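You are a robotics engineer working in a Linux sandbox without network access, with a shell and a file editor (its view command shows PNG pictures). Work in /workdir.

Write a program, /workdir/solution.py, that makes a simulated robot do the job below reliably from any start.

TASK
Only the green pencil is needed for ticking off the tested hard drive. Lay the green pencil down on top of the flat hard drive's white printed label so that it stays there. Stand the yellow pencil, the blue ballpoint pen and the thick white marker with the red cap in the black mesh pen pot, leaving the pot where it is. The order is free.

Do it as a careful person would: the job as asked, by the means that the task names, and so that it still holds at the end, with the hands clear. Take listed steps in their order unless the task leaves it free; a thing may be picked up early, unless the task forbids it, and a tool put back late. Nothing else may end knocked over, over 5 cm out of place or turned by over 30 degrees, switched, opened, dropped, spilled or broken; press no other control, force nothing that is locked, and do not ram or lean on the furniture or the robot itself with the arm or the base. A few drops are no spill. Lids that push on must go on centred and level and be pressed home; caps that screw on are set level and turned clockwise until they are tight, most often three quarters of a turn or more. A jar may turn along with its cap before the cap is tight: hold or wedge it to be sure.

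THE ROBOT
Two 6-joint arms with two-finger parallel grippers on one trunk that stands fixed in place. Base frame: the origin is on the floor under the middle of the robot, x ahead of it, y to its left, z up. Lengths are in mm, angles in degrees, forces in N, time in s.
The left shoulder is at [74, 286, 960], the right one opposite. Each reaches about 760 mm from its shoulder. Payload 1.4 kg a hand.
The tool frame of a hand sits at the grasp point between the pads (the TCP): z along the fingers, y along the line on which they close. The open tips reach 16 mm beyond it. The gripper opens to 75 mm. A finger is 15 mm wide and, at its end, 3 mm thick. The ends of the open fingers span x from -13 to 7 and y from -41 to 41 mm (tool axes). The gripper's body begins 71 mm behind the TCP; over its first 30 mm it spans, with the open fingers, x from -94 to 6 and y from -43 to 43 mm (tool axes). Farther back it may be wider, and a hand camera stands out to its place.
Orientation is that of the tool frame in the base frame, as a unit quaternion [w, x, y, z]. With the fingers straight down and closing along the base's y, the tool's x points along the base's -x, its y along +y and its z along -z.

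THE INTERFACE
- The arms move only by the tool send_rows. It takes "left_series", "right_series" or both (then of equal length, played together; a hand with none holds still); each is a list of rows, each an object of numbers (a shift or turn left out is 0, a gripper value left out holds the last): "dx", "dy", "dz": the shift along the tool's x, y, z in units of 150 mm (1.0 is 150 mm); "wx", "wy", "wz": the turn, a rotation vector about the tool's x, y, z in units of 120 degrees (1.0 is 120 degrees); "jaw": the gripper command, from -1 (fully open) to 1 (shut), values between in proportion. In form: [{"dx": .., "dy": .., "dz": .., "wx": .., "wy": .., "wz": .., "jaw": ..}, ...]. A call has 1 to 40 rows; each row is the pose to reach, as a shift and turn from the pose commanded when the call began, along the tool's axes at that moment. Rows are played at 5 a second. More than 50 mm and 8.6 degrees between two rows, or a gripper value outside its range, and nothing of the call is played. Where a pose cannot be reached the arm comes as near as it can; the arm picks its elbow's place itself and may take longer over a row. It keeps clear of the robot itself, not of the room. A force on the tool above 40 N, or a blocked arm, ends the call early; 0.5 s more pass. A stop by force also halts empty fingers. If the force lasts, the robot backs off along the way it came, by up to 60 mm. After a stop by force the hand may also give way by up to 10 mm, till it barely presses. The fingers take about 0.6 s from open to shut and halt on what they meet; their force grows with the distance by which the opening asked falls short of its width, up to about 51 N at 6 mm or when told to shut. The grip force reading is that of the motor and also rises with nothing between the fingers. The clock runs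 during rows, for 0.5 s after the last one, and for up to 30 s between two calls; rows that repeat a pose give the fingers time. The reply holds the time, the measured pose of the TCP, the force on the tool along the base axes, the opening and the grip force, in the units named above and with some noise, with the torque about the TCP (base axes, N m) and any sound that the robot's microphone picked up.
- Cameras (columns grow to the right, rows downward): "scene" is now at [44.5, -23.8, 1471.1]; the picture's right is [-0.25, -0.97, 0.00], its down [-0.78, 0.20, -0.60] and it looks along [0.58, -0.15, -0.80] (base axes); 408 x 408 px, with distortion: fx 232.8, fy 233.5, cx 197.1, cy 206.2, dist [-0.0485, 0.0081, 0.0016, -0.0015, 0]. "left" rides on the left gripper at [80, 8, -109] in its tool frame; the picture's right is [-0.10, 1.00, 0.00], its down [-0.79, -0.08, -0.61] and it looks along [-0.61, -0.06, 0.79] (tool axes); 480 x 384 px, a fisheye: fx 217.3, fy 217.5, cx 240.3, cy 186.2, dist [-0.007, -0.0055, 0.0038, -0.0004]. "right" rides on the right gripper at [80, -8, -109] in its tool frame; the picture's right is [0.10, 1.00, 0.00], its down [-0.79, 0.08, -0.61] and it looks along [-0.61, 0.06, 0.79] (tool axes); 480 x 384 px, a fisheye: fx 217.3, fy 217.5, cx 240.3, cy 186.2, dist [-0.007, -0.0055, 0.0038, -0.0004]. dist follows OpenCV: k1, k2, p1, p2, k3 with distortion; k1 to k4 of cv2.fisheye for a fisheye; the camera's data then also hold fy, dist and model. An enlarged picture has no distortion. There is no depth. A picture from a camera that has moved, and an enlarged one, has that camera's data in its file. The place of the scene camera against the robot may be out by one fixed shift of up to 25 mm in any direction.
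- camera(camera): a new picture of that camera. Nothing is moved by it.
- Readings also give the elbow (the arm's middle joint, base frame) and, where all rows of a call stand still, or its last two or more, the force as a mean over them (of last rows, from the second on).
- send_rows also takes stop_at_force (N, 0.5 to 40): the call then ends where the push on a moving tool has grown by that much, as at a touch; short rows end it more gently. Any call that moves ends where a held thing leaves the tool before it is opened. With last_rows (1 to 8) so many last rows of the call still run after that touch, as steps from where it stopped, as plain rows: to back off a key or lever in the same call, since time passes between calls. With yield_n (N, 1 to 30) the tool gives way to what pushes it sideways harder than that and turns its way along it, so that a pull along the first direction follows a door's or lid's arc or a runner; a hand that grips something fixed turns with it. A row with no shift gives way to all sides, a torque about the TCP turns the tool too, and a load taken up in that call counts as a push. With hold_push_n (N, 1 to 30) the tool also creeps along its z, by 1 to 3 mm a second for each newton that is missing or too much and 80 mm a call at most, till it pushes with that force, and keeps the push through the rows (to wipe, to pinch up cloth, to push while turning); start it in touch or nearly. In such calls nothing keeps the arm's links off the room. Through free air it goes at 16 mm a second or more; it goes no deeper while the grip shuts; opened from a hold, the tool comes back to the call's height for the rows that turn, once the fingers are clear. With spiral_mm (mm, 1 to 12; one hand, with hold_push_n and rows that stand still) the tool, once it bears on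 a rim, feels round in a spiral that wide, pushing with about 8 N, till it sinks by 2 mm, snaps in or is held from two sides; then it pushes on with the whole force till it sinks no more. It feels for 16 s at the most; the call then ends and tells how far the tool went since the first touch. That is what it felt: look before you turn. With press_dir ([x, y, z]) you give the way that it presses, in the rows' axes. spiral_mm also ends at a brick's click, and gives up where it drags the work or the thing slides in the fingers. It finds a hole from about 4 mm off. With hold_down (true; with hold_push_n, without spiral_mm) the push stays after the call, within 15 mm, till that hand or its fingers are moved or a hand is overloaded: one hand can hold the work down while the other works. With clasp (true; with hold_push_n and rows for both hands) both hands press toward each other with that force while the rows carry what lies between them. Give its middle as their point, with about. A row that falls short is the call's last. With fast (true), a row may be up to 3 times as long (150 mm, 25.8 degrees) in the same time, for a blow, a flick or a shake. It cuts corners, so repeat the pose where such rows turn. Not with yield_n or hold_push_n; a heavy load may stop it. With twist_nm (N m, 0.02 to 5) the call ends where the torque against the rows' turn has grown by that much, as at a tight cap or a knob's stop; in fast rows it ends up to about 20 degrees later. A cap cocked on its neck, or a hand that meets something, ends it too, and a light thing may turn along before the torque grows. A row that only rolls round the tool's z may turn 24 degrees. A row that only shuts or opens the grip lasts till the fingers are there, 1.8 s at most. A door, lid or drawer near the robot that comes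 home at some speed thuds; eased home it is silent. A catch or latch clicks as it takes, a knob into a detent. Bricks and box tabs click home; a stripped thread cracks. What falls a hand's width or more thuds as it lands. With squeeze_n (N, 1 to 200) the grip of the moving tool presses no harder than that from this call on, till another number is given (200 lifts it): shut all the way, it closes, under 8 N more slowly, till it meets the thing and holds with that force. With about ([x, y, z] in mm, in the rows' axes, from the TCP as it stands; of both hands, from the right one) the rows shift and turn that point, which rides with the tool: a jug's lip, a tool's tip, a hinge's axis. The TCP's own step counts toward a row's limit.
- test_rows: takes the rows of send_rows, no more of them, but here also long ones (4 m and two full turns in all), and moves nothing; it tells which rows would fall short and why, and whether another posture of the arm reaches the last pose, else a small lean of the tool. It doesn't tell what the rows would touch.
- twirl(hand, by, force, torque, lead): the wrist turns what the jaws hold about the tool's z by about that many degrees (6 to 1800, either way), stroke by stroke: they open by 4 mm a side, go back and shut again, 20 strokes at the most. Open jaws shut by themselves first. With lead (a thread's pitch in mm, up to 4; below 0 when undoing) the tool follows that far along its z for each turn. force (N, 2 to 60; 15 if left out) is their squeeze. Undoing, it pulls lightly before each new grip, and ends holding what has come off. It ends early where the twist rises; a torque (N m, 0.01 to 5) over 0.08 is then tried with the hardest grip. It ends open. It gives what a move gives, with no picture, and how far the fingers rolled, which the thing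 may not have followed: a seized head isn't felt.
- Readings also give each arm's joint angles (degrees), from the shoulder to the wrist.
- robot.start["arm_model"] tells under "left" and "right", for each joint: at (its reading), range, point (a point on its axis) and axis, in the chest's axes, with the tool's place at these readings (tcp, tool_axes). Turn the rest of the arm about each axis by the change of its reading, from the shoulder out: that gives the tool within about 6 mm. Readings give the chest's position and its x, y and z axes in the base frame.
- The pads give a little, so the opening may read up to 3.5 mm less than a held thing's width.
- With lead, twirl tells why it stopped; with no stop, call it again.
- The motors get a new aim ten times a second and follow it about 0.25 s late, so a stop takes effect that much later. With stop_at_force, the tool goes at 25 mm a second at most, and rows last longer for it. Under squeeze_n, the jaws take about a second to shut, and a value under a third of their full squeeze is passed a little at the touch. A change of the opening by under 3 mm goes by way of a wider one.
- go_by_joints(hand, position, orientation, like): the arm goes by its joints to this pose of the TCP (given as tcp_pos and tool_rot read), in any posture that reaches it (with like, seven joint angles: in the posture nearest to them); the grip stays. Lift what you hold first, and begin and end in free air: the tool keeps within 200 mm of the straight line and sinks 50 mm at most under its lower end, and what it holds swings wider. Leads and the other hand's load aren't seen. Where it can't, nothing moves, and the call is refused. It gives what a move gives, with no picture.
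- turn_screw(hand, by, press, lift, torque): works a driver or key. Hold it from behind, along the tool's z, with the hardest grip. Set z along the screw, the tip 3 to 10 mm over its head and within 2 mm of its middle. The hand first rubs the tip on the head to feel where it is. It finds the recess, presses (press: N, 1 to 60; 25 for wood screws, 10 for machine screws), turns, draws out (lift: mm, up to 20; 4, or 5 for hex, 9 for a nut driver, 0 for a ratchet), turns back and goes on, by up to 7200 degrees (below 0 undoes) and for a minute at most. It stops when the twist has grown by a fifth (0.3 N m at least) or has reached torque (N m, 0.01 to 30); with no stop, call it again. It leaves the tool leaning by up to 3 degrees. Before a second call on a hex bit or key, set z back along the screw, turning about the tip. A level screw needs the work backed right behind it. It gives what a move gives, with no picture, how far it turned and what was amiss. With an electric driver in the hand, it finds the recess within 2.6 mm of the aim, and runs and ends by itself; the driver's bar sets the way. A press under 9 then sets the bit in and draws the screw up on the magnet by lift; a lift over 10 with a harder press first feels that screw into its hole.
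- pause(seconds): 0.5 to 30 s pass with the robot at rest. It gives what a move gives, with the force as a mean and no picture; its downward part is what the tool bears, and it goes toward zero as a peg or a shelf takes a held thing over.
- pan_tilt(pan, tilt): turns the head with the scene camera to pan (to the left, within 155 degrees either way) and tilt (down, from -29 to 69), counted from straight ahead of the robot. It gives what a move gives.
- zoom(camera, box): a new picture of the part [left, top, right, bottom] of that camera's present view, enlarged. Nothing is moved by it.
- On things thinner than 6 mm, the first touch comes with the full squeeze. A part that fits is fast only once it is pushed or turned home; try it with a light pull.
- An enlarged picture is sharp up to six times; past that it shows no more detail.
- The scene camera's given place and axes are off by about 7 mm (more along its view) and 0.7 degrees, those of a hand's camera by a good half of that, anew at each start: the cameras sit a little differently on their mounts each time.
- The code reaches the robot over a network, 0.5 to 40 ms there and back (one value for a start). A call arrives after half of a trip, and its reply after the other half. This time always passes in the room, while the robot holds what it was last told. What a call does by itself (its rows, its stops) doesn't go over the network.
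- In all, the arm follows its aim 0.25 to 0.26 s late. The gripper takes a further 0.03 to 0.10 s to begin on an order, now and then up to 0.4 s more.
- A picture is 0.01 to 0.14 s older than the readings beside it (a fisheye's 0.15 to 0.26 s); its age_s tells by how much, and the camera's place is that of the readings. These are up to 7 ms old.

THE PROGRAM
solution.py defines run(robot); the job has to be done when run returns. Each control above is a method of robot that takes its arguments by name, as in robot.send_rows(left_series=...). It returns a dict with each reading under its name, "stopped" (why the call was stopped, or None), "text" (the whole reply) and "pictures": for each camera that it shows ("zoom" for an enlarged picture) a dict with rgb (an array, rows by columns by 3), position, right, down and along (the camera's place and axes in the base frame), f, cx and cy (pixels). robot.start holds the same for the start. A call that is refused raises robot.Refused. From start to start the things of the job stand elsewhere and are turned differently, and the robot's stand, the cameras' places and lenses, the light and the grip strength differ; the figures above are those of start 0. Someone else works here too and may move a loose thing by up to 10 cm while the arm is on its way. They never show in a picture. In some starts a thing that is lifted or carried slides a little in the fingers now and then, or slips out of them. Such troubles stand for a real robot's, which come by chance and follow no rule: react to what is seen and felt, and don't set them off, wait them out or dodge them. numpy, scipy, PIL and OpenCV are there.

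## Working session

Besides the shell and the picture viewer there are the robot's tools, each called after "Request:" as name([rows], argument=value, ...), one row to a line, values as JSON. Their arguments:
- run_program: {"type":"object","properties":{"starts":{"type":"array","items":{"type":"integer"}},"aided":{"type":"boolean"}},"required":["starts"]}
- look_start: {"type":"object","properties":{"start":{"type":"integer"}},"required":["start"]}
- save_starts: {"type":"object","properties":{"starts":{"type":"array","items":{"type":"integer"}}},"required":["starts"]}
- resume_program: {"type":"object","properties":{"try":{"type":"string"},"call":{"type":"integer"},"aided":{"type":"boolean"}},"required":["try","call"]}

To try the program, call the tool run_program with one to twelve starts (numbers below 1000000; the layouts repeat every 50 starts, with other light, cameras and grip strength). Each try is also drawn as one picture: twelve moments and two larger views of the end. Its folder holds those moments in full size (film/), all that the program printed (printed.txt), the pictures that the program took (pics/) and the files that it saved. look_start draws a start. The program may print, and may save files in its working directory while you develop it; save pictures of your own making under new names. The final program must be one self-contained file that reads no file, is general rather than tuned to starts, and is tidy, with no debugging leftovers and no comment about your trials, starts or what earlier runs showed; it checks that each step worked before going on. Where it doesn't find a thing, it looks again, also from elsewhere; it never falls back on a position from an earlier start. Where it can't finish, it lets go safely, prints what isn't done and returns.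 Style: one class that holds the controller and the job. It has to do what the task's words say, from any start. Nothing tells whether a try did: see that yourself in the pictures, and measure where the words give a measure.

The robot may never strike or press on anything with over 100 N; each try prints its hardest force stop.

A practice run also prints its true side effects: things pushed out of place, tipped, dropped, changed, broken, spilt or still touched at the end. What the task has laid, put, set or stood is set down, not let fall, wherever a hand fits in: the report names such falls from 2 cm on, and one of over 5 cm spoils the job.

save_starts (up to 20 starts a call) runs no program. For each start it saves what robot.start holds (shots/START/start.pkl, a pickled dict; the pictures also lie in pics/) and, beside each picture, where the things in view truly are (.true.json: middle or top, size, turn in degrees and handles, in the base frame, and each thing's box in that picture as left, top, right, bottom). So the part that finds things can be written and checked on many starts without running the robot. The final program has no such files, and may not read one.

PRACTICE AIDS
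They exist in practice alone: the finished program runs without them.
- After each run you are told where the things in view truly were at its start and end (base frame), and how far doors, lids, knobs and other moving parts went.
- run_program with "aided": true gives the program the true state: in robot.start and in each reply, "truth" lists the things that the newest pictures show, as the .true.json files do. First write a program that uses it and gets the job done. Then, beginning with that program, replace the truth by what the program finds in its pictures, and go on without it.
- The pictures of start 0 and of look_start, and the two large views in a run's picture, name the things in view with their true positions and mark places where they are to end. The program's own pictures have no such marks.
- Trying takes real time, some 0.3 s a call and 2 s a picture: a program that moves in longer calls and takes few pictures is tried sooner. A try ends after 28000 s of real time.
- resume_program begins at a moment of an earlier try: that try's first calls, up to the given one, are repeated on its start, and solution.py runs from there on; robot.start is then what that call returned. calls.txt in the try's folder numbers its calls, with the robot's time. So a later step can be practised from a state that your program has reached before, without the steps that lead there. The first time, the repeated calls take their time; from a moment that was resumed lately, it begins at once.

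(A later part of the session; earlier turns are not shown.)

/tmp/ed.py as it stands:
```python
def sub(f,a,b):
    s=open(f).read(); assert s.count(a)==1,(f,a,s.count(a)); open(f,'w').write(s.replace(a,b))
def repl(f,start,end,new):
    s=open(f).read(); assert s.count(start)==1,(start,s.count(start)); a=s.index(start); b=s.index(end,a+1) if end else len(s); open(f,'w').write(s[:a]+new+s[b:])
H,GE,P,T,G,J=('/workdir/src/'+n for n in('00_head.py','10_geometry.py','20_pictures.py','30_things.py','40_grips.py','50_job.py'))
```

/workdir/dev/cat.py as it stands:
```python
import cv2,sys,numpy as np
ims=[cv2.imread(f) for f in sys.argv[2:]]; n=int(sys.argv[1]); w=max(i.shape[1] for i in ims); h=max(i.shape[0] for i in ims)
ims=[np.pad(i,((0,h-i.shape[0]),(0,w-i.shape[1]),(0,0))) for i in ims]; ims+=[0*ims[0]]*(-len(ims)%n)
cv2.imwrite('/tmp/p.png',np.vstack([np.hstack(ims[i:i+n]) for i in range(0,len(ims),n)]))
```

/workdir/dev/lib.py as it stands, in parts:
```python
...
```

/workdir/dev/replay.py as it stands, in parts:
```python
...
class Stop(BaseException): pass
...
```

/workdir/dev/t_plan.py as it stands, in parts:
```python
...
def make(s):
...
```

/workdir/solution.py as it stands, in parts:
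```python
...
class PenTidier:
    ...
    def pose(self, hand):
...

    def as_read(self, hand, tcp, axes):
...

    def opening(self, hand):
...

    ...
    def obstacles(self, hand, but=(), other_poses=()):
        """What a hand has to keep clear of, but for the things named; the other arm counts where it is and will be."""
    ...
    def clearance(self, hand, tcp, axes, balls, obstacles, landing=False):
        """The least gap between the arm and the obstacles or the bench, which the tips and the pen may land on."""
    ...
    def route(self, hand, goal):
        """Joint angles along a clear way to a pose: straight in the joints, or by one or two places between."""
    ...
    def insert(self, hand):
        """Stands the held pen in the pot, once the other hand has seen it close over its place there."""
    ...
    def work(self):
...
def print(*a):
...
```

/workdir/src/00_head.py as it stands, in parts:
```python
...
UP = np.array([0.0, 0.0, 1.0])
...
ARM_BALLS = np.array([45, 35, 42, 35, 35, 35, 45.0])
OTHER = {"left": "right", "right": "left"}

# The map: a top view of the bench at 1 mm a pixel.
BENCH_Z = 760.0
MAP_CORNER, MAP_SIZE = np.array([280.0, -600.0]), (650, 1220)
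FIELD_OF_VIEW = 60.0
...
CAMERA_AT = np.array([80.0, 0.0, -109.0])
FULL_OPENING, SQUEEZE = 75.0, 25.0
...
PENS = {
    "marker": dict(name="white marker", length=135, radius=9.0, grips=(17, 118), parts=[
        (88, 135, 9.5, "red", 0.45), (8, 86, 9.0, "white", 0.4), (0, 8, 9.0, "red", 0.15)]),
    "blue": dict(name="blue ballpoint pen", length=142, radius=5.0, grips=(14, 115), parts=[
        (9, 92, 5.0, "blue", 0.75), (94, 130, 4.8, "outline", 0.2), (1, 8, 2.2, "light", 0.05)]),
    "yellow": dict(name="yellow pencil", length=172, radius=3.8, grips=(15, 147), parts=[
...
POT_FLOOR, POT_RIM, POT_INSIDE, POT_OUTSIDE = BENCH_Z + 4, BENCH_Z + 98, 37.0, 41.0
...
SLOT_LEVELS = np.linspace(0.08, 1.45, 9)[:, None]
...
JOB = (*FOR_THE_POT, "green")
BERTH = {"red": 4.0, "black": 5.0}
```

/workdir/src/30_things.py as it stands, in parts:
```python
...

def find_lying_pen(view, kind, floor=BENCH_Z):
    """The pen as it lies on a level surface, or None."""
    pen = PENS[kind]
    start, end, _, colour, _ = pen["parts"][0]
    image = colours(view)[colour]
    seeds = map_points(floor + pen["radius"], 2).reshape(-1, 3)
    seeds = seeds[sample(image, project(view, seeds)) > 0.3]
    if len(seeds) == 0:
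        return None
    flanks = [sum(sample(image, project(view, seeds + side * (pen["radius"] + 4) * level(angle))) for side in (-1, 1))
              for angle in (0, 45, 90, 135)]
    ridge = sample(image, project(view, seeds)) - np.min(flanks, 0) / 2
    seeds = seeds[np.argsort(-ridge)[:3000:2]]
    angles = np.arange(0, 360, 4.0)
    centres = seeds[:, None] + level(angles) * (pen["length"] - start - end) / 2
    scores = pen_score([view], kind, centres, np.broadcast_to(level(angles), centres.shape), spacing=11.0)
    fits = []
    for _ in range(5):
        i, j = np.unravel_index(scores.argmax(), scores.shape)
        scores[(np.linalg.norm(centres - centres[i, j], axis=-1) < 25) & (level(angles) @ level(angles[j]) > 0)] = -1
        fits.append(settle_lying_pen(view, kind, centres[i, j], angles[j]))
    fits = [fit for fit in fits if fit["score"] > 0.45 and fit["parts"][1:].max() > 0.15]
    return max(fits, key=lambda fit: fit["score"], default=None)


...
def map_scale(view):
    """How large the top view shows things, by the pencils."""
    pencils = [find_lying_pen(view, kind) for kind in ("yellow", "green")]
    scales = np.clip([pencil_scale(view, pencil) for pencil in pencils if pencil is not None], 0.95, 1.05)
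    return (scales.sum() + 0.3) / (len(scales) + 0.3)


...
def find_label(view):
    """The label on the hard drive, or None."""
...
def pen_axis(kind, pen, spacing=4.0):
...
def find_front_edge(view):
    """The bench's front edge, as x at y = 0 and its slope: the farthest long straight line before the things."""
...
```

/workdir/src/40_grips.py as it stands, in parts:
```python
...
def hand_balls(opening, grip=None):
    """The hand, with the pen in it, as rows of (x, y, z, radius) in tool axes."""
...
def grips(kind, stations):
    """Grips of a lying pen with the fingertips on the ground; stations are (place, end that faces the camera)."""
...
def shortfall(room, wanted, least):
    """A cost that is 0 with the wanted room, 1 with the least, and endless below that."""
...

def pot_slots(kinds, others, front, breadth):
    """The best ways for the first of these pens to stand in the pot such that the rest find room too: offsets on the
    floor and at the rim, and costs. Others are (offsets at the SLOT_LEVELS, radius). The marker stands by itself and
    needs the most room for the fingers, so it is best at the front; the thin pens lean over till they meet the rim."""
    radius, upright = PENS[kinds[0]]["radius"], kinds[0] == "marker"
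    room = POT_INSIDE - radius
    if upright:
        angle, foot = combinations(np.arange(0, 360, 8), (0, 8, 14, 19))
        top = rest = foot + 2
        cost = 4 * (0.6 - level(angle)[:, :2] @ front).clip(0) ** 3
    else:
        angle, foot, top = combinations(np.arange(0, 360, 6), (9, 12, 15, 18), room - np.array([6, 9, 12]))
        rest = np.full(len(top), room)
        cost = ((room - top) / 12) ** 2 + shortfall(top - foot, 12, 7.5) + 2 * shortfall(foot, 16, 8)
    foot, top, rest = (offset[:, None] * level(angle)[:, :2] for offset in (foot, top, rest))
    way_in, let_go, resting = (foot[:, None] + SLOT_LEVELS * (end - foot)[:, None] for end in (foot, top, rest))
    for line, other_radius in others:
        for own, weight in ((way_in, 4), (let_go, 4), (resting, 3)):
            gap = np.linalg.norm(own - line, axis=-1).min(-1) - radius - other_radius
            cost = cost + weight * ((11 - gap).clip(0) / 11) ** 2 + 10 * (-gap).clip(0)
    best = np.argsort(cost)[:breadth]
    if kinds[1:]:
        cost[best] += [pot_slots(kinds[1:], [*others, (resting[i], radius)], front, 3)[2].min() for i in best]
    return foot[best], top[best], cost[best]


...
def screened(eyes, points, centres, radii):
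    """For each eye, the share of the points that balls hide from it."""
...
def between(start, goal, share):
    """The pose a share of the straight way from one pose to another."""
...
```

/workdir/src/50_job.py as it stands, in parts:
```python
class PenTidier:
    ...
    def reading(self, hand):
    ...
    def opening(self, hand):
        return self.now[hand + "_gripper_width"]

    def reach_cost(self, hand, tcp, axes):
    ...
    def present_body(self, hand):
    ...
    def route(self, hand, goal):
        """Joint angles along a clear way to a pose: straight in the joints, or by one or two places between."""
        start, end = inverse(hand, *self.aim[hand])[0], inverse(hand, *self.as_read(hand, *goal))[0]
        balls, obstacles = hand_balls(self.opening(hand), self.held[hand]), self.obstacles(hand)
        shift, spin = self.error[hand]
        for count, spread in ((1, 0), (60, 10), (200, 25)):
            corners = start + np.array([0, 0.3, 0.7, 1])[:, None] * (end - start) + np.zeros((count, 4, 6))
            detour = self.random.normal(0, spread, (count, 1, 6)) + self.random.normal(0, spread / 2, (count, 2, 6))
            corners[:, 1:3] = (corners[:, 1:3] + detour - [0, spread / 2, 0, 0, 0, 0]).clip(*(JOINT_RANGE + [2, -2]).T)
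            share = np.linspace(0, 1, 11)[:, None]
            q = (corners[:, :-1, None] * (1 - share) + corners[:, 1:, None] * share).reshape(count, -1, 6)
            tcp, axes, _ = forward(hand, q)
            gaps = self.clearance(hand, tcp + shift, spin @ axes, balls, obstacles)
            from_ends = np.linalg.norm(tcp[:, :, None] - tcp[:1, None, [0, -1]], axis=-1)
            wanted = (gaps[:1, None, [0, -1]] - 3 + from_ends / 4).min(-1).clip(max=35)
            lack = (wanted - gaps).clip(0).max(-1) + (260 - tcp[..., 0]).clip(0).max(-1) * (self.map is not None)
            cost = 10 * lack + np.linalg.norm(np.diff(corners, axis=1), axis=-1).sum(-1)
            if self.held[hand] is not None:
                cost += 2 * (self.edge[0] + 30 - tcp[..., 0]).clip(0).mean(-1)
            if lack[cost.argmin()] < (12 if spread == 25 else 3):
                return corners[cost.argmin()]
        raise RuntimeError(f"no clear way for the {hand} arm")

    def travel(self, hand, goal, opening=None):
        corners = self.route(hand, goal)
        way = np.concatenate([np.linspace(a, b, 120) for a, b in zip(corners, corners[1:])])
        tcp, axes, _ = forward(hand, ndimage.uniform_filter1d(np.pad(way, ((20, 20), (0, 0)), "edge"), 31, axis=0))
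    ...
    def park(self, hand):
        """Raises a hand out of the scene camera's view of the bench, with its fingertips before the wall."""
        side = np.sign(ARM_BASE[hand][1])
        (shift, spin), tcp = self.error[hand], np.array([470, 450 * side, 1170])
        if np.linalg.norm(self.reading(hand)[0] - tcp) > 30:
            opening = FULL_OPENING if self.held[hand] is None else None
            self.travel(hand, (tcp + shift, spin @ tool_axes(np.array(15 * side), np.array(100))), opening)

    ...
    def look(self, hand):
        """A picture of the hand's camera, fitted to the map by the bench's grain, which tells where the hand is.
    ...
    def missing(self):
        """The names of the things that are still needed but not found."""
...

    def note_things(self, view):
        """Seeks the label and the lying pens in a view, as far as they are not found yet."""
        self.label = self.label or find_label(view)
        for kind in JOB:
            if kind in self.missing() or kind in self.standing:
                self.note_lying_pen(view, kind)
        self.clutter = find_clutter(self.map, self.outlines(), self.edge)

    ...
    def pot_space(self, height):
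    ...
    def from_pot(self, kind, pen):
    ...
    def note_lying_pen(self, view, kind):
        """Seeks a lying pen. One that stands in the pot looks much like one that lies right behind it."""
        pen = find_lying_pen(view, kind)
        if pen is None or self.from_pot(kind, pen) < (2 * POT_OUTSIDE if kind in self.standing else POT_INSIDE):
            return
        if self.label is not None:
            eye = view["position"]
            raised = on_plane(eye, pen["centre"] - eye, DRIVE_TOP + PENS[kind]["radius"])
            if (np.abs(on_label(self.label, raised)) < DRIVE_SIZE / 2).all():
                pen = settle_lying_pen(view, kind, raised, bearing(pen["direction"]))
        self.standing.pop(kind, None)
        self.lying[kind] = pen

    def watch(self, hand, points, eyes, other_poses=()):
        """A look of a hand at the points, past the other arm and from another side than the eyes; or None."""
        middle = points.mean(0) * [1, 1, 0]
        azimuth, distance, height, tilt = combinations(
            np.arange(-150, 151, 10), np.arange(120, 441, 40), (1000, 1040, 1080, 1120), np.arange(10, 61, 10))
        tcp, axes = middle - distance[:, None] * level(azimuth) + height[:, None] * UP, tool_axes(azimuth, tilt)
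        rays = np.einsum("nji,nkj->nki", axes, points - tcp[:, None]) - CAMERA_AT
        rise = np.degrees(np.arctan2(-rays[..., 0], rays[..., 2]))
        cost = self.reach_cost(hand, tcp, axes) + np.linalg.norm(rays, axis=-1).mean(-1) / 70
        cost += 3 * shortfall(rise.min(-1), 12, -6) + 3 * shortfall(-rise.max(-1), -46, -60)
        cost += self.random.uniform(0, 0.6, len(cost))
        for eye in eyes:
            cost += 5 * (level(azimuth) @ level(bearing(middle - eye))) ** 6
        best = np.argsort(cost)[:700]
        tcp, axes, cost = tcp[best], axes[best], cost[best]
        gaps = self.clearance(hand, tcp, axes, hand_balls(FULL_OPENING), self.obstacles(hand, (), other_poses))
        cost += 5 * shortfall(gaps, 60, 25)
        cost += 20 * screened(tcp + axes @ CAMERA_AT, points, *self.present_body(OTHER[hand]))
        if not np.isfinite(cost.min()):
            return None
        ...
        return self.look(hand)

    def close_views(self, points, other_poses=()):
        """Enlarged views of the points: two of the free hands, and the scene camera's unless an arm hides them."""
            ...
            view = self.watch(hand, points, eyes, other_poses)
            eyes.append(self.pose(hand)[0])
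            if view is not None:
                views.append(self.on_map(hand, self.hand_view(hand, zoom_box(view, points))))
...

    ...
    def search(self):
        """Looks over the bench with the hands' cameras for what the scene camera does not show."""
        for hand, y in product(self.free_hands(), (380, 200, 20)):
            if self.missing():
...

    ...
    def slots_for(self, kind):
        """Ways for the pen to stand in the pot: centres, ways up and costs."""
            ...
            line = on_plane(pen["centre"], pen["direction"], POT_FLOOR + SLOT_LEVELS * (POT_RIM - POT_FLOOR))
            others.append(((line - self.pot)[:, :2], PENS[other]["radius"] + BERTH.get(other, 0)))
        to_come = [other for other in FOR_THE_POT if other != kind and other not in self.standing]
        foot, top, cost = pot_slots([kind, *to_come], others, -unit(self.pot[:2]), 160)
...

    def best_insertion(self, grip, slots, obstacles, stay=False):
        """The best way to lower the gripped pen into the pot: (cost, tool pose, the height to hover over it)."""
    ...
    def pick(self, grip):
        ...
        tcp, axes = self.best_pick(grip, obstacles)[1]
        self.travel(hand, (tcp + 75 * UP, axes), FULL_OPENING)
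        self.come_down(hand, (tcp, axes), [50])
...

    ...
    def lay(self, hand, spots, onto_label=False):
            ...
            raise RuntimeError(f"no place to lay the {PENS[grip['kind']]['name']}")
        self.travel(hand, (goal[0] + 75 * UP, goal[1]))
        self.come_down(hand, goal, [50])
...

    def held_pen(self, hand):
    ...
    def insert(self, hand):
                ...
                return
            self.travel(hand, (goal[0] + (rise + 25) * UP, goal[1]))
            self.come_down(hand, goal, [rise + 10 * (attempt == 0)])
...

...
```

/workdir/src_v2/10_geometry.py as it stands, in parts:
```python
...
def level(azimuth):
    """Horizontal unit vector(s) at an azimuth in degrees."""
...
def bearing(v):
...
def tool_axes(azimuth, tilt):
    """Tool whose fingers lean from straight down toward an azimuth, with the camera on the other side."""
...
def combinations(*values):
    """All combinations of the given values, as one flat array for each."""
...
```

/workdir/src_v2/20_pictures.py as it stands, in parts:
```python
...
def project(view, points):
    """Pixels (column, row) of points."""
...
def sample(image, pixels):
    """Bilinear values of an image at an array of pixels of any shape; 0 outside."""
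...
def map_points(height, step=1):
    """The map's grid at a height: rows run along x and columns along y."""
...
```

```bash
cd /workdir; cd runs/013_start7; python ../../dev/cat.py 1 dbg_072_unseen.jpg dbg_152_unseen.jpg dbg_160_unseen.jpg; ls dbg*held*; grep "held\|  pot" log.txt | cut -c1-130 | tail -42
```

```text
dbg_514_held.jpg
dbg_630_held.jpg
dbg_746_held.jpg
[125]   pot [531.9 128. ] 0.67
[152]   pot [535.3 125. ] 0.69
[160]   pot [535.9 122.6] 0.62
[168]   pot [534.8 124.4] 0.66
[176]   pot [535.8 125.4] 0.62
[184]   pot [534.6 125.2] 0.68
[192]   pot [534.6 125.5] 0.66
[210]   pot [531.8 128. ] 0.68
[218]   pot [535.9 124.2] 0.64
[226]   pot [535.9 123.4] 0.70
[234]   pot [535.1 124.6] 0.68
[242]   pot [531.2 127.6] 0.44
[250]   pot [534.3 124.9] 0.69
[258]   pot [535.7 124.5] 0.68
[276]   pot [531.9 128. ] 0.68
[306]   pot [531.9 128.1] 0.67
[332]   pot [535.3 124.9] 0.68
[340]   pot [535.4 124.6] 0.67
[348]   pot [535.1 124.7] 0.69
[356]   pot [534.5 125. ] 0.67
[364]   pot [534.6 124.9] 0.69
[372]   pot [535.2 124.1] 0.67
[390]   pot [531.9 128. ] 0.67
[398]   pot [534.8 124.7] 0.67
[406]   pot [535.2 124.1] 0.68
[414]   pot [535.3 124.6] 0.68
[422]   pot [534.8 124.9] 0.62
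[430]   pot [536.3 123.2] 0.69
[438]   pot [534.  126.3] 0.61
[456]   pot [531.8 128. ] 0.68
[486]   pot [531.9 127.9] 0.67
[514]   pot [532.3 128.9] 0.69
[514] held marker 0.56 [0.43, 0.54, 0.56] shift [-5.9  3.2  4.5] 1.3deg err [-1 -3 -2]
[550]   pot [531.8 128. ] 0.61
[605]   pot [531.9 128. ] 0.61
[630]   pot [532.4 129.3] 0.60
[630] held yellow 0.66 [0.81, 0.75, 0.51] shift [-5.9  3.7  3.8] 1.9deg err [-1 -1 -1]
[665]   pot [531.7 127.8] 0.56
[721]   pot [531.7 127.9] 0.56
[746]   pot [535.1 124.8] 0.57
[746] held blue 0.69 [0.52, 0.76] shift [-6.2 -5.3 -1.6] 4.0deg err [ 0 -2  2]
[779]   pot [531.8 127.9] 0.53
```

View /tmp/p.png

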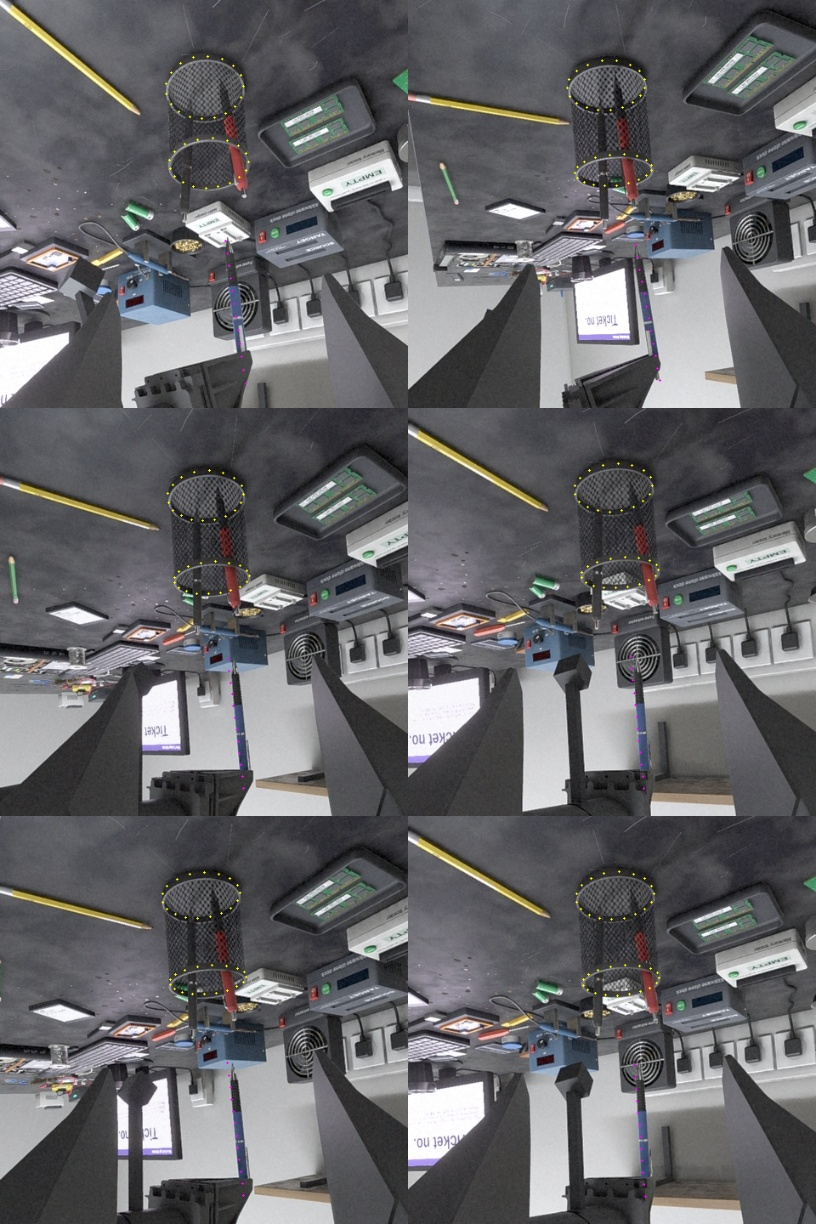

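```bash
cd /workdir; cat > /tmp/a.py <<'E'
import sys; sys.path.insert(0,'dev')
import numpy as np, pickle
np.set_printoptions(precision=0,suppress=True,linewidth=200)
from replay import *
import replay as RP
def probe(run,n):
    g={}; src=open(f'/workdir/runs/{run}/solution.py').read().split('# ---- development hooks')[0]; exec(compile(src,'sol','exec'),g)
    start,REC=pickle.load(open(f'/workdir/runs/{run}/rec.pkl','rb'))
    class R:
        Refused=KeyError; i=0
        def __getattr__(s,name):
            def f(**kw):
                if s.i>=n: raise Stop()
                s.i+=1; return REC[s.i-1][2]
            return f
    r=R(); r.start=start; j=g['PenTidier'](r); route=j.route
    def rt(hand,goal):
        try: return route(hand,goal)
        except RuntimeError:
            s,e=g['inverse'](hand,*j.aim[hand])[0],g['inverse'](hand,*j.as_read(hand,*goal))[0]
            q=np.linspace(s,e,12); tcp,axes,_=g['forward'](hand,q); sh,sp=j.error[hand]
            gaps=j.clearance(hand,tcp+sh,sp@axes,g['hand_balls'](j.opening(hand),j.held[hand]),j.obstacles(hand))
            print(run,r.i,hand,'from',s,'to',e,'\n tcp',tcp[0],tcp[-1],'minx',tcp[:,0].min().round(),'gaps',gaps,'other',j.pose(g['OTHER'][hand])[0]); raise
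    j.route=rt
    try: j.work()
    except Stop: pass
for a in sys.argv[1:]:
    r,n=a.split(':'); probe(r,int(n))
E
(python /tmp/a.py 013_start7:80 013_start0:272 &  python /tmp/a.py 013_start11:166 013_start24:296; wait)
```

```text
013_start7 46 left from [ 20.   0. 107.  52. -46.  60.] to [-61. -29. 129.  52.  39. -51.] 
 tcp [400. 327. 998.] [240. 140. 998.] minx 240.0 gaps [55. 55. 55. 55. 41. 36. 39. 48. 52. 55. 55. 55.] other [ 547.  134. 1051.]
Trying again: no clear way for the left arm
013_start7 77 left from [ 22.  18.  84.  71. -49.  77.] to [-60. -29. 128.  52.  38. -51.] 
 tcp [ 440.  350. 1000.] [ 240.  143. 1001.] minx 240.0 gaps [55. 55. 55. 45. 24. 16. 12. 27. 35. 51. 55. 55.] other [ 547.  134. 1050.]
Trying again: no clear way for the left arm
Trying again: no way to reach the blue ballpoint pen
Trying again: no way to reach the blue ballpoint pen
013_start0 270 left from [ 12.  26.  79.  58. -61.  75.] to [-86. -32. 135.  53.  61. -60.] 
 tcp [ 509.  267. 1007.] [ 198.  119. 1008.] minx 198.0 gaps [ 55.  19. -22. -40. -46. -37. -19.   5.  26.  48.  55.  55.] other [ 590.   75. 1096.]
Trying again: no clear way for the left arm
013_start11 165 right from [ 24.  46.  43.  55.  38. -47.] to [ 85.  43.  56.  50. -60.  53.] 
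 tcp [ 540.    1. 1004.] [ 233.  214. 1002.] minx 233.0 gaps [55. 55. 55. 55. 55. 55. 55. 55. 55. 54. 50. 55.] other [ 580.  301. 1054.]
Trying again: no clear way for the right arm
013_start24 294 left from [  4.   6.  79.  63. -30.  41.] to [-70. -14. 118.  57.  48. -67.] 
 tcp [ 443.  267. 1085.] [ 238.   87. 1005.] minx 238.0 gaps [55. 55. 47. 27. 19. 20. 20. 24. 34. 45. 52. 55.] other [ 589.  102. 1090.]
Trying again: no clear way for the left arm
```

```bash
cd /workdir; cat dev/t_plan.py; cat dev/mk.sh; ls shots | tr '\n' ' '
```

```text
exec(open('dev/lib.py').read())
def make(s):
    r=pickle.load(open(f'shots/{s}/start.pkl','rb'))
    import json
    T=truths({i:dict(truth=(lambda j: j if isinstance(j,list) else j.get('things',j.get('truth')))(json.load(open(f)))) for i,f in enumerate(glob.glob(f'shots/{s}/pics/*.true.json'))})
    class R: start=r
    j=PenTidier(R()); j.now=dict(r)
    for h,sg in(('left',1),('right',-1)):
        x,y,z,w=Rotation.from_matrix(tool_axes(np.array(15*sg),np.array(100))).as_quat(); j.now[h+'_tcp_pos']=[470,450*sg,1170]; j.now[h+'_tool_rot']=[w,x,y,z]; j.aim[h]=j.reading(h)
    j.scene=dict(position=np.array([45,0,1470.])); j.map=1
    j.pot=np.array(T['pot']['centre'])*[1,1,0]+760*UP
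    j.lying={k:dict(centre=np.array(T[k]['centre']),direction=level(np.array(T[k]['yaw']))) for k in('marker','blue','yellow','green')}
    for k in('red','black'):
        c=np.array(T[k]['centre']); j.standing[k]=dict(centre=c,direction=-unit(UP+0.12*unit((c-j.pot)*[1,1,0])))
    j.label=dict(centre=np.array(T['drive']['centre'])*[1,1,0]+DRIVE_TOP*UP,heading=T['drive']['yaw'])
    e=min(p['centre'][0] for p in j.lying.values()); j.edge=(340+50*((e-360)//50 if e<460 else 2),0.)
    return j
if __name__=='__main__':
  for s in map(int,sys.argv[1:]):
    j=make(s); o=[]; t0=time.time()
    for kind in('blue','marker','yellow','green'):
        txt=kind[0]+':'
        for it in range(3):
            try: j.tries[kind]+=1; g=j.plan(kind); spots=g['spots']
            except RuntimeError as e: txt+=' FAIL'; break
            h=g['hand']; ob=j.obstacles(h,[kind]); pc,pp=j.best_pick(g,ob); al=np.degrees(np.arcsin(g['direction'][2]*g['end']))
            txt+=f" {h[0]}{g['end']:+d} a{al:.0f} p{pc:.1f}"
            if spots is not None:
                c,pose=j.best_landing(g,*spots,LAYING_ROLLS,ob); j.lying[kind]=dict(centre=pose[0]+pose[1]@g['centre'],direction=pose[1]@g['direction']); txt+=' >>'; continue
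            if kind=='green': txt+=f" l{j.best_landing(g,*j.label_spots(h),LAYING_ROLLS,j.obstacles(h,[kind,'drive']))[0]:.1f}"; break
            c,(p,R),rise=j.best_insertion(g,j.slots_for(kind),ob); up=-g['end']*R@g['direction']; gap=j.clearance(h,p,R,hand_balls(2*PENS[kind]['radius']+6),ob)
            txt+=f" i{c:.1f} gap{gap:.0f} az{bearing(R[:,2]):.0f}"
            sg=distance_to([(cKDTree(pen_axis(k,q,1)),PENS[k]['radius']) for k,q in j.standing.items()],pen_axis(kind,dict(centre=p+R@g['centre'],direction=up))[2:]).min()-PENS[kind]['radius']; txt+=f" s{sg:.0f} l{np.degrees(np.arccos(up[2])):.0f}"
            cen=p+R@g['centre']; foot=cen-up*PENS[kind]['length']/2; out=unit(up*[1,1,0]); top=j.pot+98*UP+out*(37-PENS[kind]['radius']); u=unit(top-foot) if kind!='marker' else UP
            j.standing[kind]=dict(centre=foot+u*PENS[kind]['length']/2,direction=u); del j.lying[kind]; break
        o.append(txt)
    print(s,' | '.join(o),round(time.time()-t0),flush=True)
#!/bin/sh
cd /workdir
if [ "$1" = final ]; then cat src/*.py > solution.py; else cat src/*.py dev/hooks.py > solution.py; fi
python3 -m py_compile solution.py && wc -l solution.py
0 1 10 11 12 13 14 15 16 17 18 19 2 20 21 22 23 24 25 26 27 28 29 3 4 5 6 7 8 9 
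```

```bash
cd /workdir; cp -r src src_v3; cat > /tmp/e1.py <<'E'
exec(open('/tmp/ed.py').read())
repl(G,'def pot_slots(','    foot, top, rest = (offset','''def pot_slots(kinds, others, front, breadth):
    """The best ways for the first of these pens to stand in the pot such that the rest find room too: offsets on the
    floor and at the rim, and costs. Others are (offsets at the SLOT_LEVELS, radius). The marker stands by itself and
    needs the most room for the fingers, so it is best at the front. The thin pens lean over till they meet the rim,
    along which the round one would roll unless its foot is near the middle."""
    radius, upright = PENS[kinds[0]]["radius"], kinds[0] == "marker"
    room = POT_INSIDE - radius
    if upright:
        angle, foot = combinations(np.arange(0, 360, 8), (0, 8, 14, 19))
        top = rest = foot + 2
        cost = 4 * (0.6 - level(angle)[:, :2] @ front).clip(0) ** 3
    else:
        angle, foot, top = combinations(np.arange(0, 360, 6), (3, 6, 9, 12, 15, 18), room - np.array([6, 9, 12]))
        rest = np.full(len(top), room)
        cost = ((room - top) / 12) ** 2 + 2 * shortfall(top - foot, 16, 7.5)
        cost += (12 if kinds[0] == "blue" else 1) * (foot / (room - foot)) ** 2
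''')
sub(J,'PENS[other]["radius"] + BERTH.get(other, 0)))\n        to_come','PENS[other]["radius"] + BERTH.get(other, 0) / 2))\n        to_come')
# routes to any of several goals
sub(J,'''        """Joint angles along a clear way to a pose: straight in the joints, or by one or two places between."""''',
'''        """Joint angles along a clear way to a pose: straight in the joints, or by one or two places between."""''')
sub(J,'''        raise RuntimeError(f"no clear way for the {hand} arm")

    def travel(self, hand, goal, opening=None):
        corners = self.route(hand, goal)
''','''        return None

    def travel(self, hand, goals, opening=None):
        """Goes to the first of the poses to which there is a clear way."""
        corners = next((way for goal in goals if (way := self.route(hand, goal)) is not None), None)
        if corners is None:
            raise RuntimeError(f"no clear way for the {hand} arm")
''')
sub(J,'(260 - tcp[..., 0])','(NEAREST_X - tcp[..., 0])')
sub(J,'self.travel(hand, (tcp + shift, spin @ tool_axes(np.array(15 * side), np.array(100))), opening)','self.travel(hand, [(tcp + shift, spin @ tool_axes(np.array(15 * side), np.array(100)))], opening)')
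sub(J,'self.travel(hand, (tcp + 75 * UP, axes), FULL_OPENING)','self.travel(hand, [(tcp + 75 * UP, axes)], FULL_OPENING)')
sub(J,'self.travel(hand, (goal[0] + 75 * UP, goal[1]))','self.travel(hand, [(goal[0] + 75 * UP, goal[1])])')
sub(J,'self.travel(hand, (goal[0] + (rise + 25) * UP, goal[1]))','self.travel(hand, [(goal[0] + (rise + 25) * UP, goal[1])])')
sub(H,'OTHER = {','NEAREST_X = 260.0\nOTHER = {')
repl(J,'    def watch(','    def close_views(','''    def viewpoints(self, hand, points, eyes, other_poses):
        """Poses from which a hand sees the points, past the other arm and from another side than the eyes; the best
        comes first."""
        middle = points.mean(0) * [1, 1, 0]
        azimuth, glance, distance, height, tilt = combinations(
            np.arange(-150, 151, 10), (-30, -15, 0, 15, 30), np.arange(220, 521, 40), (940, 980, 1020, 1060),
            np.arange(10, 61, 10))
        eye, axes = middle - distance[:, None] * level(azimuth) + height[:, None] * UP, tool_axes(azimuth + glance, tilt)
        tcp = eye - axes @ CAMERA_AT
        cost = self.reach_cost(hand, tcp, axes) + shortfall(tcp[:, 0], NEAREST_X + 40, NEAREST_X + 15)
        cost += np.hypot(distance, height - points[:, 2].mean()) / 70 + (glance / 30) ** 2
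        cost += self.random.uniform(0, 0.6, len(cost))
        for other in eyes:
            cost += 8 * (level(azimuth) @ level(bearing(middle - other))) ** 6
        tcp, axes, eye, cost = (values[np.isfinite(cost)] for values in (tcp, axes, eye, cost))
        rays = (points - eye[:, None]) @ axes
        rise = np.degrees(np.arctan2(-rays[..., 0], rays[..., 2]))
        cost += 3 * shortfall(rise.min(-1), 12, -6) + 3 * shortfall(-rise.max(-1), -46, -60)
        tcp, axes, eye, rays, cost = (values[np.argsort(cost)[:2000]] for values in (tcp, axes, eye, rays, cost))
        balls = hand_balls(FULL_OPENING)
        cost += 5 * shortfall(self.clearance(hand, tcp, axes, balls, self.obstacles(hand, (), other_poses)), 60, 25)
        cost += 20 * screened(eye, points, *self.present_body(OTHER[hand]))
        fingers = balls[balls[:, 3] < 14]
        cost += 20 * screened(CAMERA_AT, CAMERA_AT + rays, fingers[:, :3], fingers[:, 3] + 4)
        return [(tcp[i], axes[i]) for i in np.argsort(cost)[:40:5] if np.isfinite(cost[i])]

    def watch(self, hand, points, eyes, other_poses=()):
        """A look of a hand at the points, or None."""
        poses = self.viewpoints(hand, points, eyes, other_poses)
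        if not poses:
            return None
        self.travel(hand, poses, FULL_OPENING)
        return self.look(hand)

''')
sub(J,'''            eyes.append(self.pose(hand)[0])
''','''            eyes.append(self.pose(hand)[0] + self.pose(hand)[1] @ CAMERA_AT)
''')
E
python /tmp/e1.py; cat > dev/t_watch.py <<'E'
exec(open('dev/t_plan.py').read().split("if __name__")[0])
def put(j,h,p,R):
    x,y,z,w=Rotation.from_matrix(R).as_quat(); j.now[h+'_tcp_pos']=list(p); j.now[h+'_tool_rot']=[w,x,y,z]; j.aim[h]=j.reading(h)
for s in map(int,sys.argv[1:]):
    o=[]
    for h in OTHER:
        j=make(s); kind='blue'; g=[g for g in grips(kind,[(14,1)]) if g['hand']==h][4]
        c,(p,R),rise=j.best_insertion(g,j.slots_for(kind),j.obstacles(h,[kind]))
        if not np.isfinite(c): o.append(h[0]+' -'); continue
        put(j,h,p+(rise+10)*UP,R); j.held[h]=g; j.now[h+'_gripper_width']=10; w=OTHER[h]
        pts=np.concatenate([j.pot_space(0)[::6],pen_axis(kind,j.held_pen(h),9)])
        eyes=[j.scene['position']] if sum(screened(j.scene['position'],pts,*j.present_body(k)) for k in OTHER)<.3 else []
        txt=f'{h[0]} c{c:.0f} az{bearing(R[:,2]):.0f}'+(' scene%d'%bearing(j.pot-eyes[0]) if eyes else ''); t0=time.time()
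        for k in range(2):
            V=j.viewpoints(w,pts,eyes,[(p,R)])
            if not V: txt+=' NONE'; continue
            n=next((i for i,v in enumerate(V) if j.route(w,v) is not None),None)
            if n is None: txt+=' NOROUTE'; continue
            v=V[n]; put(j,w,*v); e=v[0]+v[1]@CAMERA_AT; eyes.append(e)
            txt+=f" [{'#%d '%n if n else ''}az{bearing(j.pot-e):.0f} gl{bearing(v[1][:,2])-bearing(j.pot-e):.0f} d{np.linalg.norm((j.pot-e)[:2]):.0f} z{e[2]:.0f} t{np.degrees(np.arccos(-v[1][2,2])):.0f}]"
        o.append(txt+f' {time.time()-t0:.0f}s')
    print(s,j.pot[:2],' | '.join(o),flush=True)
E
python dev/t_watch.py 7 0 11 24
```

```text
7 [540. 136.] l c7 az20 [az81 gl-1 d373 z940 t60] [az40 gl-0 d409 z1020 t50] 0s | r c7 az-10 [az-72 gl2 d334 z940 t60] [az-30 gl0 d409 z1020 t50] 0s
0 [571.  38.] l c7 az32 [az82 gl-2 d331 z940 t60] [az20 gl0 d448 z940 t60] 1s | r c7 az44 scene4 [az-71 gl1 d386 z1020 t50] [az-32 gl2 d339 z1060 t40] 0s
11 [597. 259.] l c6 az-40 scene25 [az81 gl-1 d387 z940 t60] [az42 gl-2 d380 z1020 t50] 0s | r -
24 [580.  78.] l c7 az-10 [az72 gl-2 d339 z1060 t40] [az21 gl-1 d410 z1020 t50] 0s | r c7 az-10 [az-71 gl1 d374 z980 t50] [az-30 gl0 d409 z1020 t50] 0s
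```

```bash
cd /workdir; cat > /tmp/e2.py <<'E'
exec(open('/tmp/ed.py').read())
sub(J,'''np.arange(-150, 151, 10), (-30, -15, 0, 15, 30), np.arange(220, 521, 40), (940, 980, 1020, 1060),
            np.arange(10, 61, 10))
        eye, axes = middle - distance[:, None] * level(azimuth) + height[:, None] * UP, tool_axes(azimuth + glance, tilt)
''','''np.arange(-150, 151, 10), (-24, 0, 24), np.arange(180, 521, 30), np.arange(990, 1151, 40),
            np.arange(10, 61, 10))
        eye = middle - distance[:, None] * level(azimuth) + height[:, None] * UP
        axes = tool_axes(azimuth + glance, tilt)
''')
# look-alikes and standing pens
repl(J,'    def note_things(','        self.clutter = find','''    def note_things(self, view):
        """Seeks the label and the lying pens in a view, as far as they are not found yet."""
        self.label = self.label or find_label(view)
        for kind in JOB:
            if kind in self.missing():
                self.note_lying_pen(view, kind)
''')
sub(J,'''        pen = find_lying_pen(view, kind)
        if pen is None or self.from_pot(kind, pen) < (2 * POT_OUTSIDE if kind in self.standing else POT_INSIDE):
''','''        pen = find_lying_pen(view, kind, self.edge[0] + WORK_DEPTH)
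        if pen is None or self.from_pot(kind, pen) < POT_INSIDE:
''')
sub(J,'''        self.standing.pop(kind, None)
        self.lying[kind] = pen
''','''        self.lying[kind] = pen
''')
sub(J,'''        """Looks over the bench with the hands' cameras for what the scene camera does not show."""
''','''        """Seeks what is missing on the map and then with the hands' cameras, which see behind things."""
        self.note_things(self.map)
''')
sub(T,'''def find_lying_pen(view, kind, floor=BENCH_Z):
    """The pen as it lies on a level surface, or None."""''','''def find_lying_pen(view, kind, farthest):
    """The pen as it lies on the bench, up to a greatest x; or None."""''')
sub(T,'''    seeds = map_points(floor + pen["radius"], 2).reshape(-1, 3)
    seeds = seeds[sample(image, project(view, seeds)) > 0.3]
''','''    seeds = map_points(BENCH_Z + pen["radius"], 2).reshape(-1, 3)
    seeds = seeds[(sample(image, project(view, seeds)) > 0.3) & (seeds[:, 0] < farthest)]
''')
sub(T,'''find_lying_pen(view, kind) for kind in ("yellow", "green")]''','''find_lying_pen(view, kind, find_front_edge(view)[0] + WORK_DEPTH) for kind in ("yellow", "green")]''')
sub(H,'''BENCH_Z = 760.0
''','''BENCH_Z, WORK_DEPTH = 760.0, 350.0
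''')
sub(H,'# The map: a top view of the bench at 1 mm a pixel.','# The bench, as deep as the arms can work on it, and the map: a top view of it at 1 mm a pixel.')
E
python /tmp/e2.py; cat > /tmp/a.py <<'E'
exec(open('dev/lib.py').read())
for f in sorted(glob.glob('dev/maps/*.pkl')):
    M=pickle.load(open(f,'rb')); o=[]
    for n,m,tr in (M[0],M[-1]):
        m['rgb']=m['rgb'].astype(np.float32); e=find_front_edge(m)
        for kind in JOB:
            p=find_lying_pen(m,kind,1000 if n>20 else e[0]+WORK_DEPTH)
            if p: o.append(f"{kind[0]} {p['score']:.2f} {p['centre'][0]-e[0]:.0f}")
        o.append('|')
    print(f[9:-4],e[0],*o,flush=True)
E
python /tmp/a.py & python dev/t_watch.py $(seq 0 29) | cut -c1-210; wait
```

```text
013_start0 400.0 b 0.67 107 m 0.89 184 y 0.82 32 g 0.89 15 | b 0.61 446 m 0.54 259 y 0.81 296 g 0.89 203 |
013_start11 406.0 b 0.90 183 m 0.92 38 y 0.84 37 g 0.87 141 | m 0.74 236 y 0.83 337 g 0.90 232 |
013_start14 388.0 b 0.92 192 m 0.92 142 y 0.86 78 g 0.91 138 | b 0.66 313 m 0.71 246 y 0.75 313 g 0.88 203 |
013_start18 396.0 b 0.77 152 m 0.91 111 y 0.81 23 g 0.87 66 | b 0.57 450 m 0.71 298 g 0.86 175 |
013_start2 439.0 b 0.88 135 m 0.94 45 y 0.74 47 g 0.91 149 | b 0.75 266 m 0.76 225 y 0.54 349 g 0.91 227 |
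013_start23 376.0 b 0.87 207 m 0.93 131 y 0.76 47 g 0.91 63 | b 0.64 454 m 0.74 233 y 0.62 330 g 0.90 199 |
013_start24 339.0 b 0.90 208 m 0.90 171 y 0.73 62 g 0.90 99 | b 0.84 328 m 0.61 255 y 0.52 354 g 0.88 204 |
013_start7 343.0 b 0.86 128 m 0.91 141 y 0.90 87 g 0.93 45 | b 0.72 254 m 0.63 224 y 0.87 298 g 0.86 177 |
0 [571.  38.] l c7 az32 [az71 gl-1 d379 z1030 t50] [az20 gl0 d438 z990 t50] 0s | r c7 az44 scene4 [az-52 gl2 d303 z1110 t30] [az-82 gl2 d308 z990 t50] 0s
1 [617. -22.] l c2 az-80 scene-2 [az72 gl-2 d385 z990 t50] [az31 gl-1 d288 z1110 t30] 0s | r c7 az44 scene-2 [az-71 gl1 d426 z990 t50] [az-42 gl2 d361 z1150 t30] 0s
2 [642. 224.] l c7 az-34 scene20 [az72 gl-2 d393 z990 t50] [az42 gl-2 d387 z990 t50] 0s | r -
3 [621.  68.] l c4 az-83 scene6 [az69 gl1 d401 z1070 t40] [az40 gl0 d314 z1070 t40] 0s | r c4 az46 [az-31 gl1 d343 z1150 t30] [az-70 gl-0 d374 z990 t50] 0s
4 [592.  30.] l c6 az-46 scene3 [az72 gl-2 d394 z1030 t50] [az42 gl-2 d359 z1150 t30] 0s | r c0 az60 scene3 [az-62 gl2 d319 z1070 t40] [az-41 gl1 d377 z990 t50] 0s
5 [659.  75.] l c6 az-58 scene6 [az71 gl-1 d398 z990 t50] [az32 gl-2 d361 z1110 t40] 0s | r c4 az60 scene6 [az-51 gl1 d377 z1070 t40] [az-61 gl1 d348 z990 t50] 0s
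6 [582.  70.] l c1 az31 [az52 gl-2 d451 z990 t50] [az82 gl-2 d398 z990 t50] 0s | r c1 az-8 [az-52 gl2 d427 z1110 t40] [az-72 gl2 d371 z990 t50] 0s
7 [540. 136.] l c7 az20 [az81 gl-1 d413 z990 t50] [az40 gl-0 d409 z990 t50] 0s | r c7 az-10 [az-72 gl2 d324 z990 t50] [az-30 gl0 d409 z990 t50] 0s
8 [557.  95.] l c6 az2 [az72 gl-2 d387 z990 t50] [az31 gl-1 d411 z1030 t50] 0s | r c5 az88 scene10 [az-49 gl-1 d312 z1110 t30] [az-77 gl-3 d277 z990 t50] 0s
9 [594. -10.] l c6 az24 [az72 gl-2 d399 z1030 t50] [az42 gl-2 d453 z990 t50] 1s | r c0 az48 scene-1 [az-71 gl1 d409 z990 t50] [az-30 gl-0 d316 z1150 t30] 0s
10 [605. -20.] l c7 az-46 scene-2 [az71 gl-1 d395 z1030 t50] [az32 gl-2 d328 z1070 t40] 0s | r c1 az73 scene-2 [az-62 gl2 d324 z1070 t40] [az-42 gl2 d290 z1110 t30] 0s
11 [597. 259.] l c6 az-40 scene25 [az81 gl-1 d457 z990 t50] [az42 gl-2 d390 z990 t50] 0s | r -
12 [567. -27.] l c1 az-86 scene-2 [az62 gl-2 d384 z1070 t40] [az32 gl-2 d288 z1110 t30] 0s | r c7 az38 scene-2 [az-81 gl1 d367 z990 t50] [az-42 gl2 d330 z1150 t30] 0s
13 [611. 129.] l c0 az36 [az72 gl-2 d426 z1030 t50] [az52 gl-2 d451 z990 t50] 0s | r c0 az36 scene12 [az-40 gl-0 d286 z1110 t30] [az-71 gl1 d317 z990 t50] 0s
14 [606. 118.] l c0 az-74 scene11 [az72 gl-2 d385 z990 t50] [az41 gl-1 d379 z990 t50] 0s | r c6 az50 scene11 [az-42 gl2 d302 z1110 t30] [az-71 gl1 d337 z990 t50] 0s
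15 [594. 181.] l c1 az-51 scene18 [az82 gl-2 d443 z990 t50] [az51 gl-1 d378 z990 t50] 0s | r c7 az50 scene18 [az-32 gl2 d328 z1150 t30] [az-62 gl2 d364 z990 t50] 0s
16 [525. 192.] l c7 az-52 scene21 [az82 gl-2 d368 z1030 t50] [az62 gl-2 d394 z990 t50] 0s | r c0 az54 scene21 [az-51 gl1 d347 z990 t50] [az-20 gl-0 d316 z1150 t30] 0s
17 [549. 102.] l c5 az-82 scene11 [az71 gl-1 d341 z1070 t40] [az42 gl-2 d307 z1070 t40] 0s | r c1 az48 scene11 [az-61 gl1 d317 z1070 t40] [az-19 gl-1 d376 z1070 t40] 0s
18 [641.  53.] l c1 az-74 scene5 [az72 gl-2 d384 z990 t50] [az41 gl-1 d378 z990 t50] 0s | r c6 az32 [az-52 gl2 d329 z1070 t40] [az-1 gl1 d441 z990 t50] 0s
19 [544. 176.] l c7 az-40 scene19 [az82 gl-2 d366 z1030 t50] [az52 gl-2 d391 z1150 t30] 0s | r c0 az78 scene19 [az-42 gl2 d349 z1070 t40] [az-73 gl3 d295 z990 t50] 0s
20 [608.  45.] l c7 az-28 scene4 [az52 gl-2 d298 z1070 t40] [az72 gl-2 d392 z1030 t50] 0s | r c2 az78 scene4 [az-62 gl2 d322 z1070 t40] [az-31 gl1 d317 z1070 t40] 0s
21 [580.  36.] l c6 az-46 scene3 [az71 gl-1 d395 z1030 t50] [az42 gl-2 d330 z1150 t30] 0s | r c0 az78 scene3 [az-62 gl2 d323 z1070 t40] [az-31 gl1 d348 z990 t50] 0s
22 [611. -25.] l c0 az-38 scene-2 [az71 gl-1 d377 z990 t50] [az29 gl1 d286 z1110 t30] 0s | r c1 az-26 [az-72 gl2 d428 z1030 t50] [az-42 gl2 d451 z990 t50] 0s
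23 [597. 104.] l c6 az2 [az72 gl-2 d387 z990 t50] [az21 gl-1 d440 z990 t50] 0s | r c5 az82 scene10 [az-49 gl-1 d313 z1110 t30] [az-68 gl-2 d370 z990 t50] 0s
24 [580.  78.] l c7 az-10 [az72 gl-2 d329 z1070 t40] [az31 gl-1 d382 z990 t50] 0s | r c7 az-10 [az-71 gl1 d384 z990 t50] [az-30 gl0 d409 z990 t50] 0s
25 [531.  80.] l c5 az-34 scene9 [az62 gl-2 d303 z1110 t30] [az81 gl-1 d396 z1030 t50] 0s | r c1 az96 scene9 [az-53 gl3 d295 z1110 t30] [az-83 gl3 d302 z990 t50] 0s
26 [525.  49.] l c5 az-58 scene5 [az71 gl-1 d338 z1070 t40] [az32 gl-2 d301 z1110 t30] 0s | r c1 az72 scene5 [az-63 gl3 d262 z1110 t30] [az-31 gl1 d347 z990 t50] 0s
27 [524. 258.] l c8 az50 [az81 gl-1 d441 z990 t50] [az71 gl-1 d410 z1030 t50] 0s | r c9 az62 scene28 [az-52 gl2 d364 z990 t50] [az-12 gl2 d356 z1070 t40] 0s
28 [620. 132.] l c0 az-62 scene12 [az72 gl-2 d381 z990 t50] [az41 gl-1 d377 z990 t50] 0s | r c4 az-11 [az-70 gl-0 d316 z990 t50] [az-29 gl-1 d410 z990 t50] 0s
29 [543.  23.] l c6 az-46 scene2 [az71 gl-1 d396 z1030 t50] [az42 gl-2 d301 z1150 t30] 0s | r c1 az84 scene2 [az-72 gl2 d357 z1070 t40] [az-32 gl2 d318 z1150 t30] 0s
```

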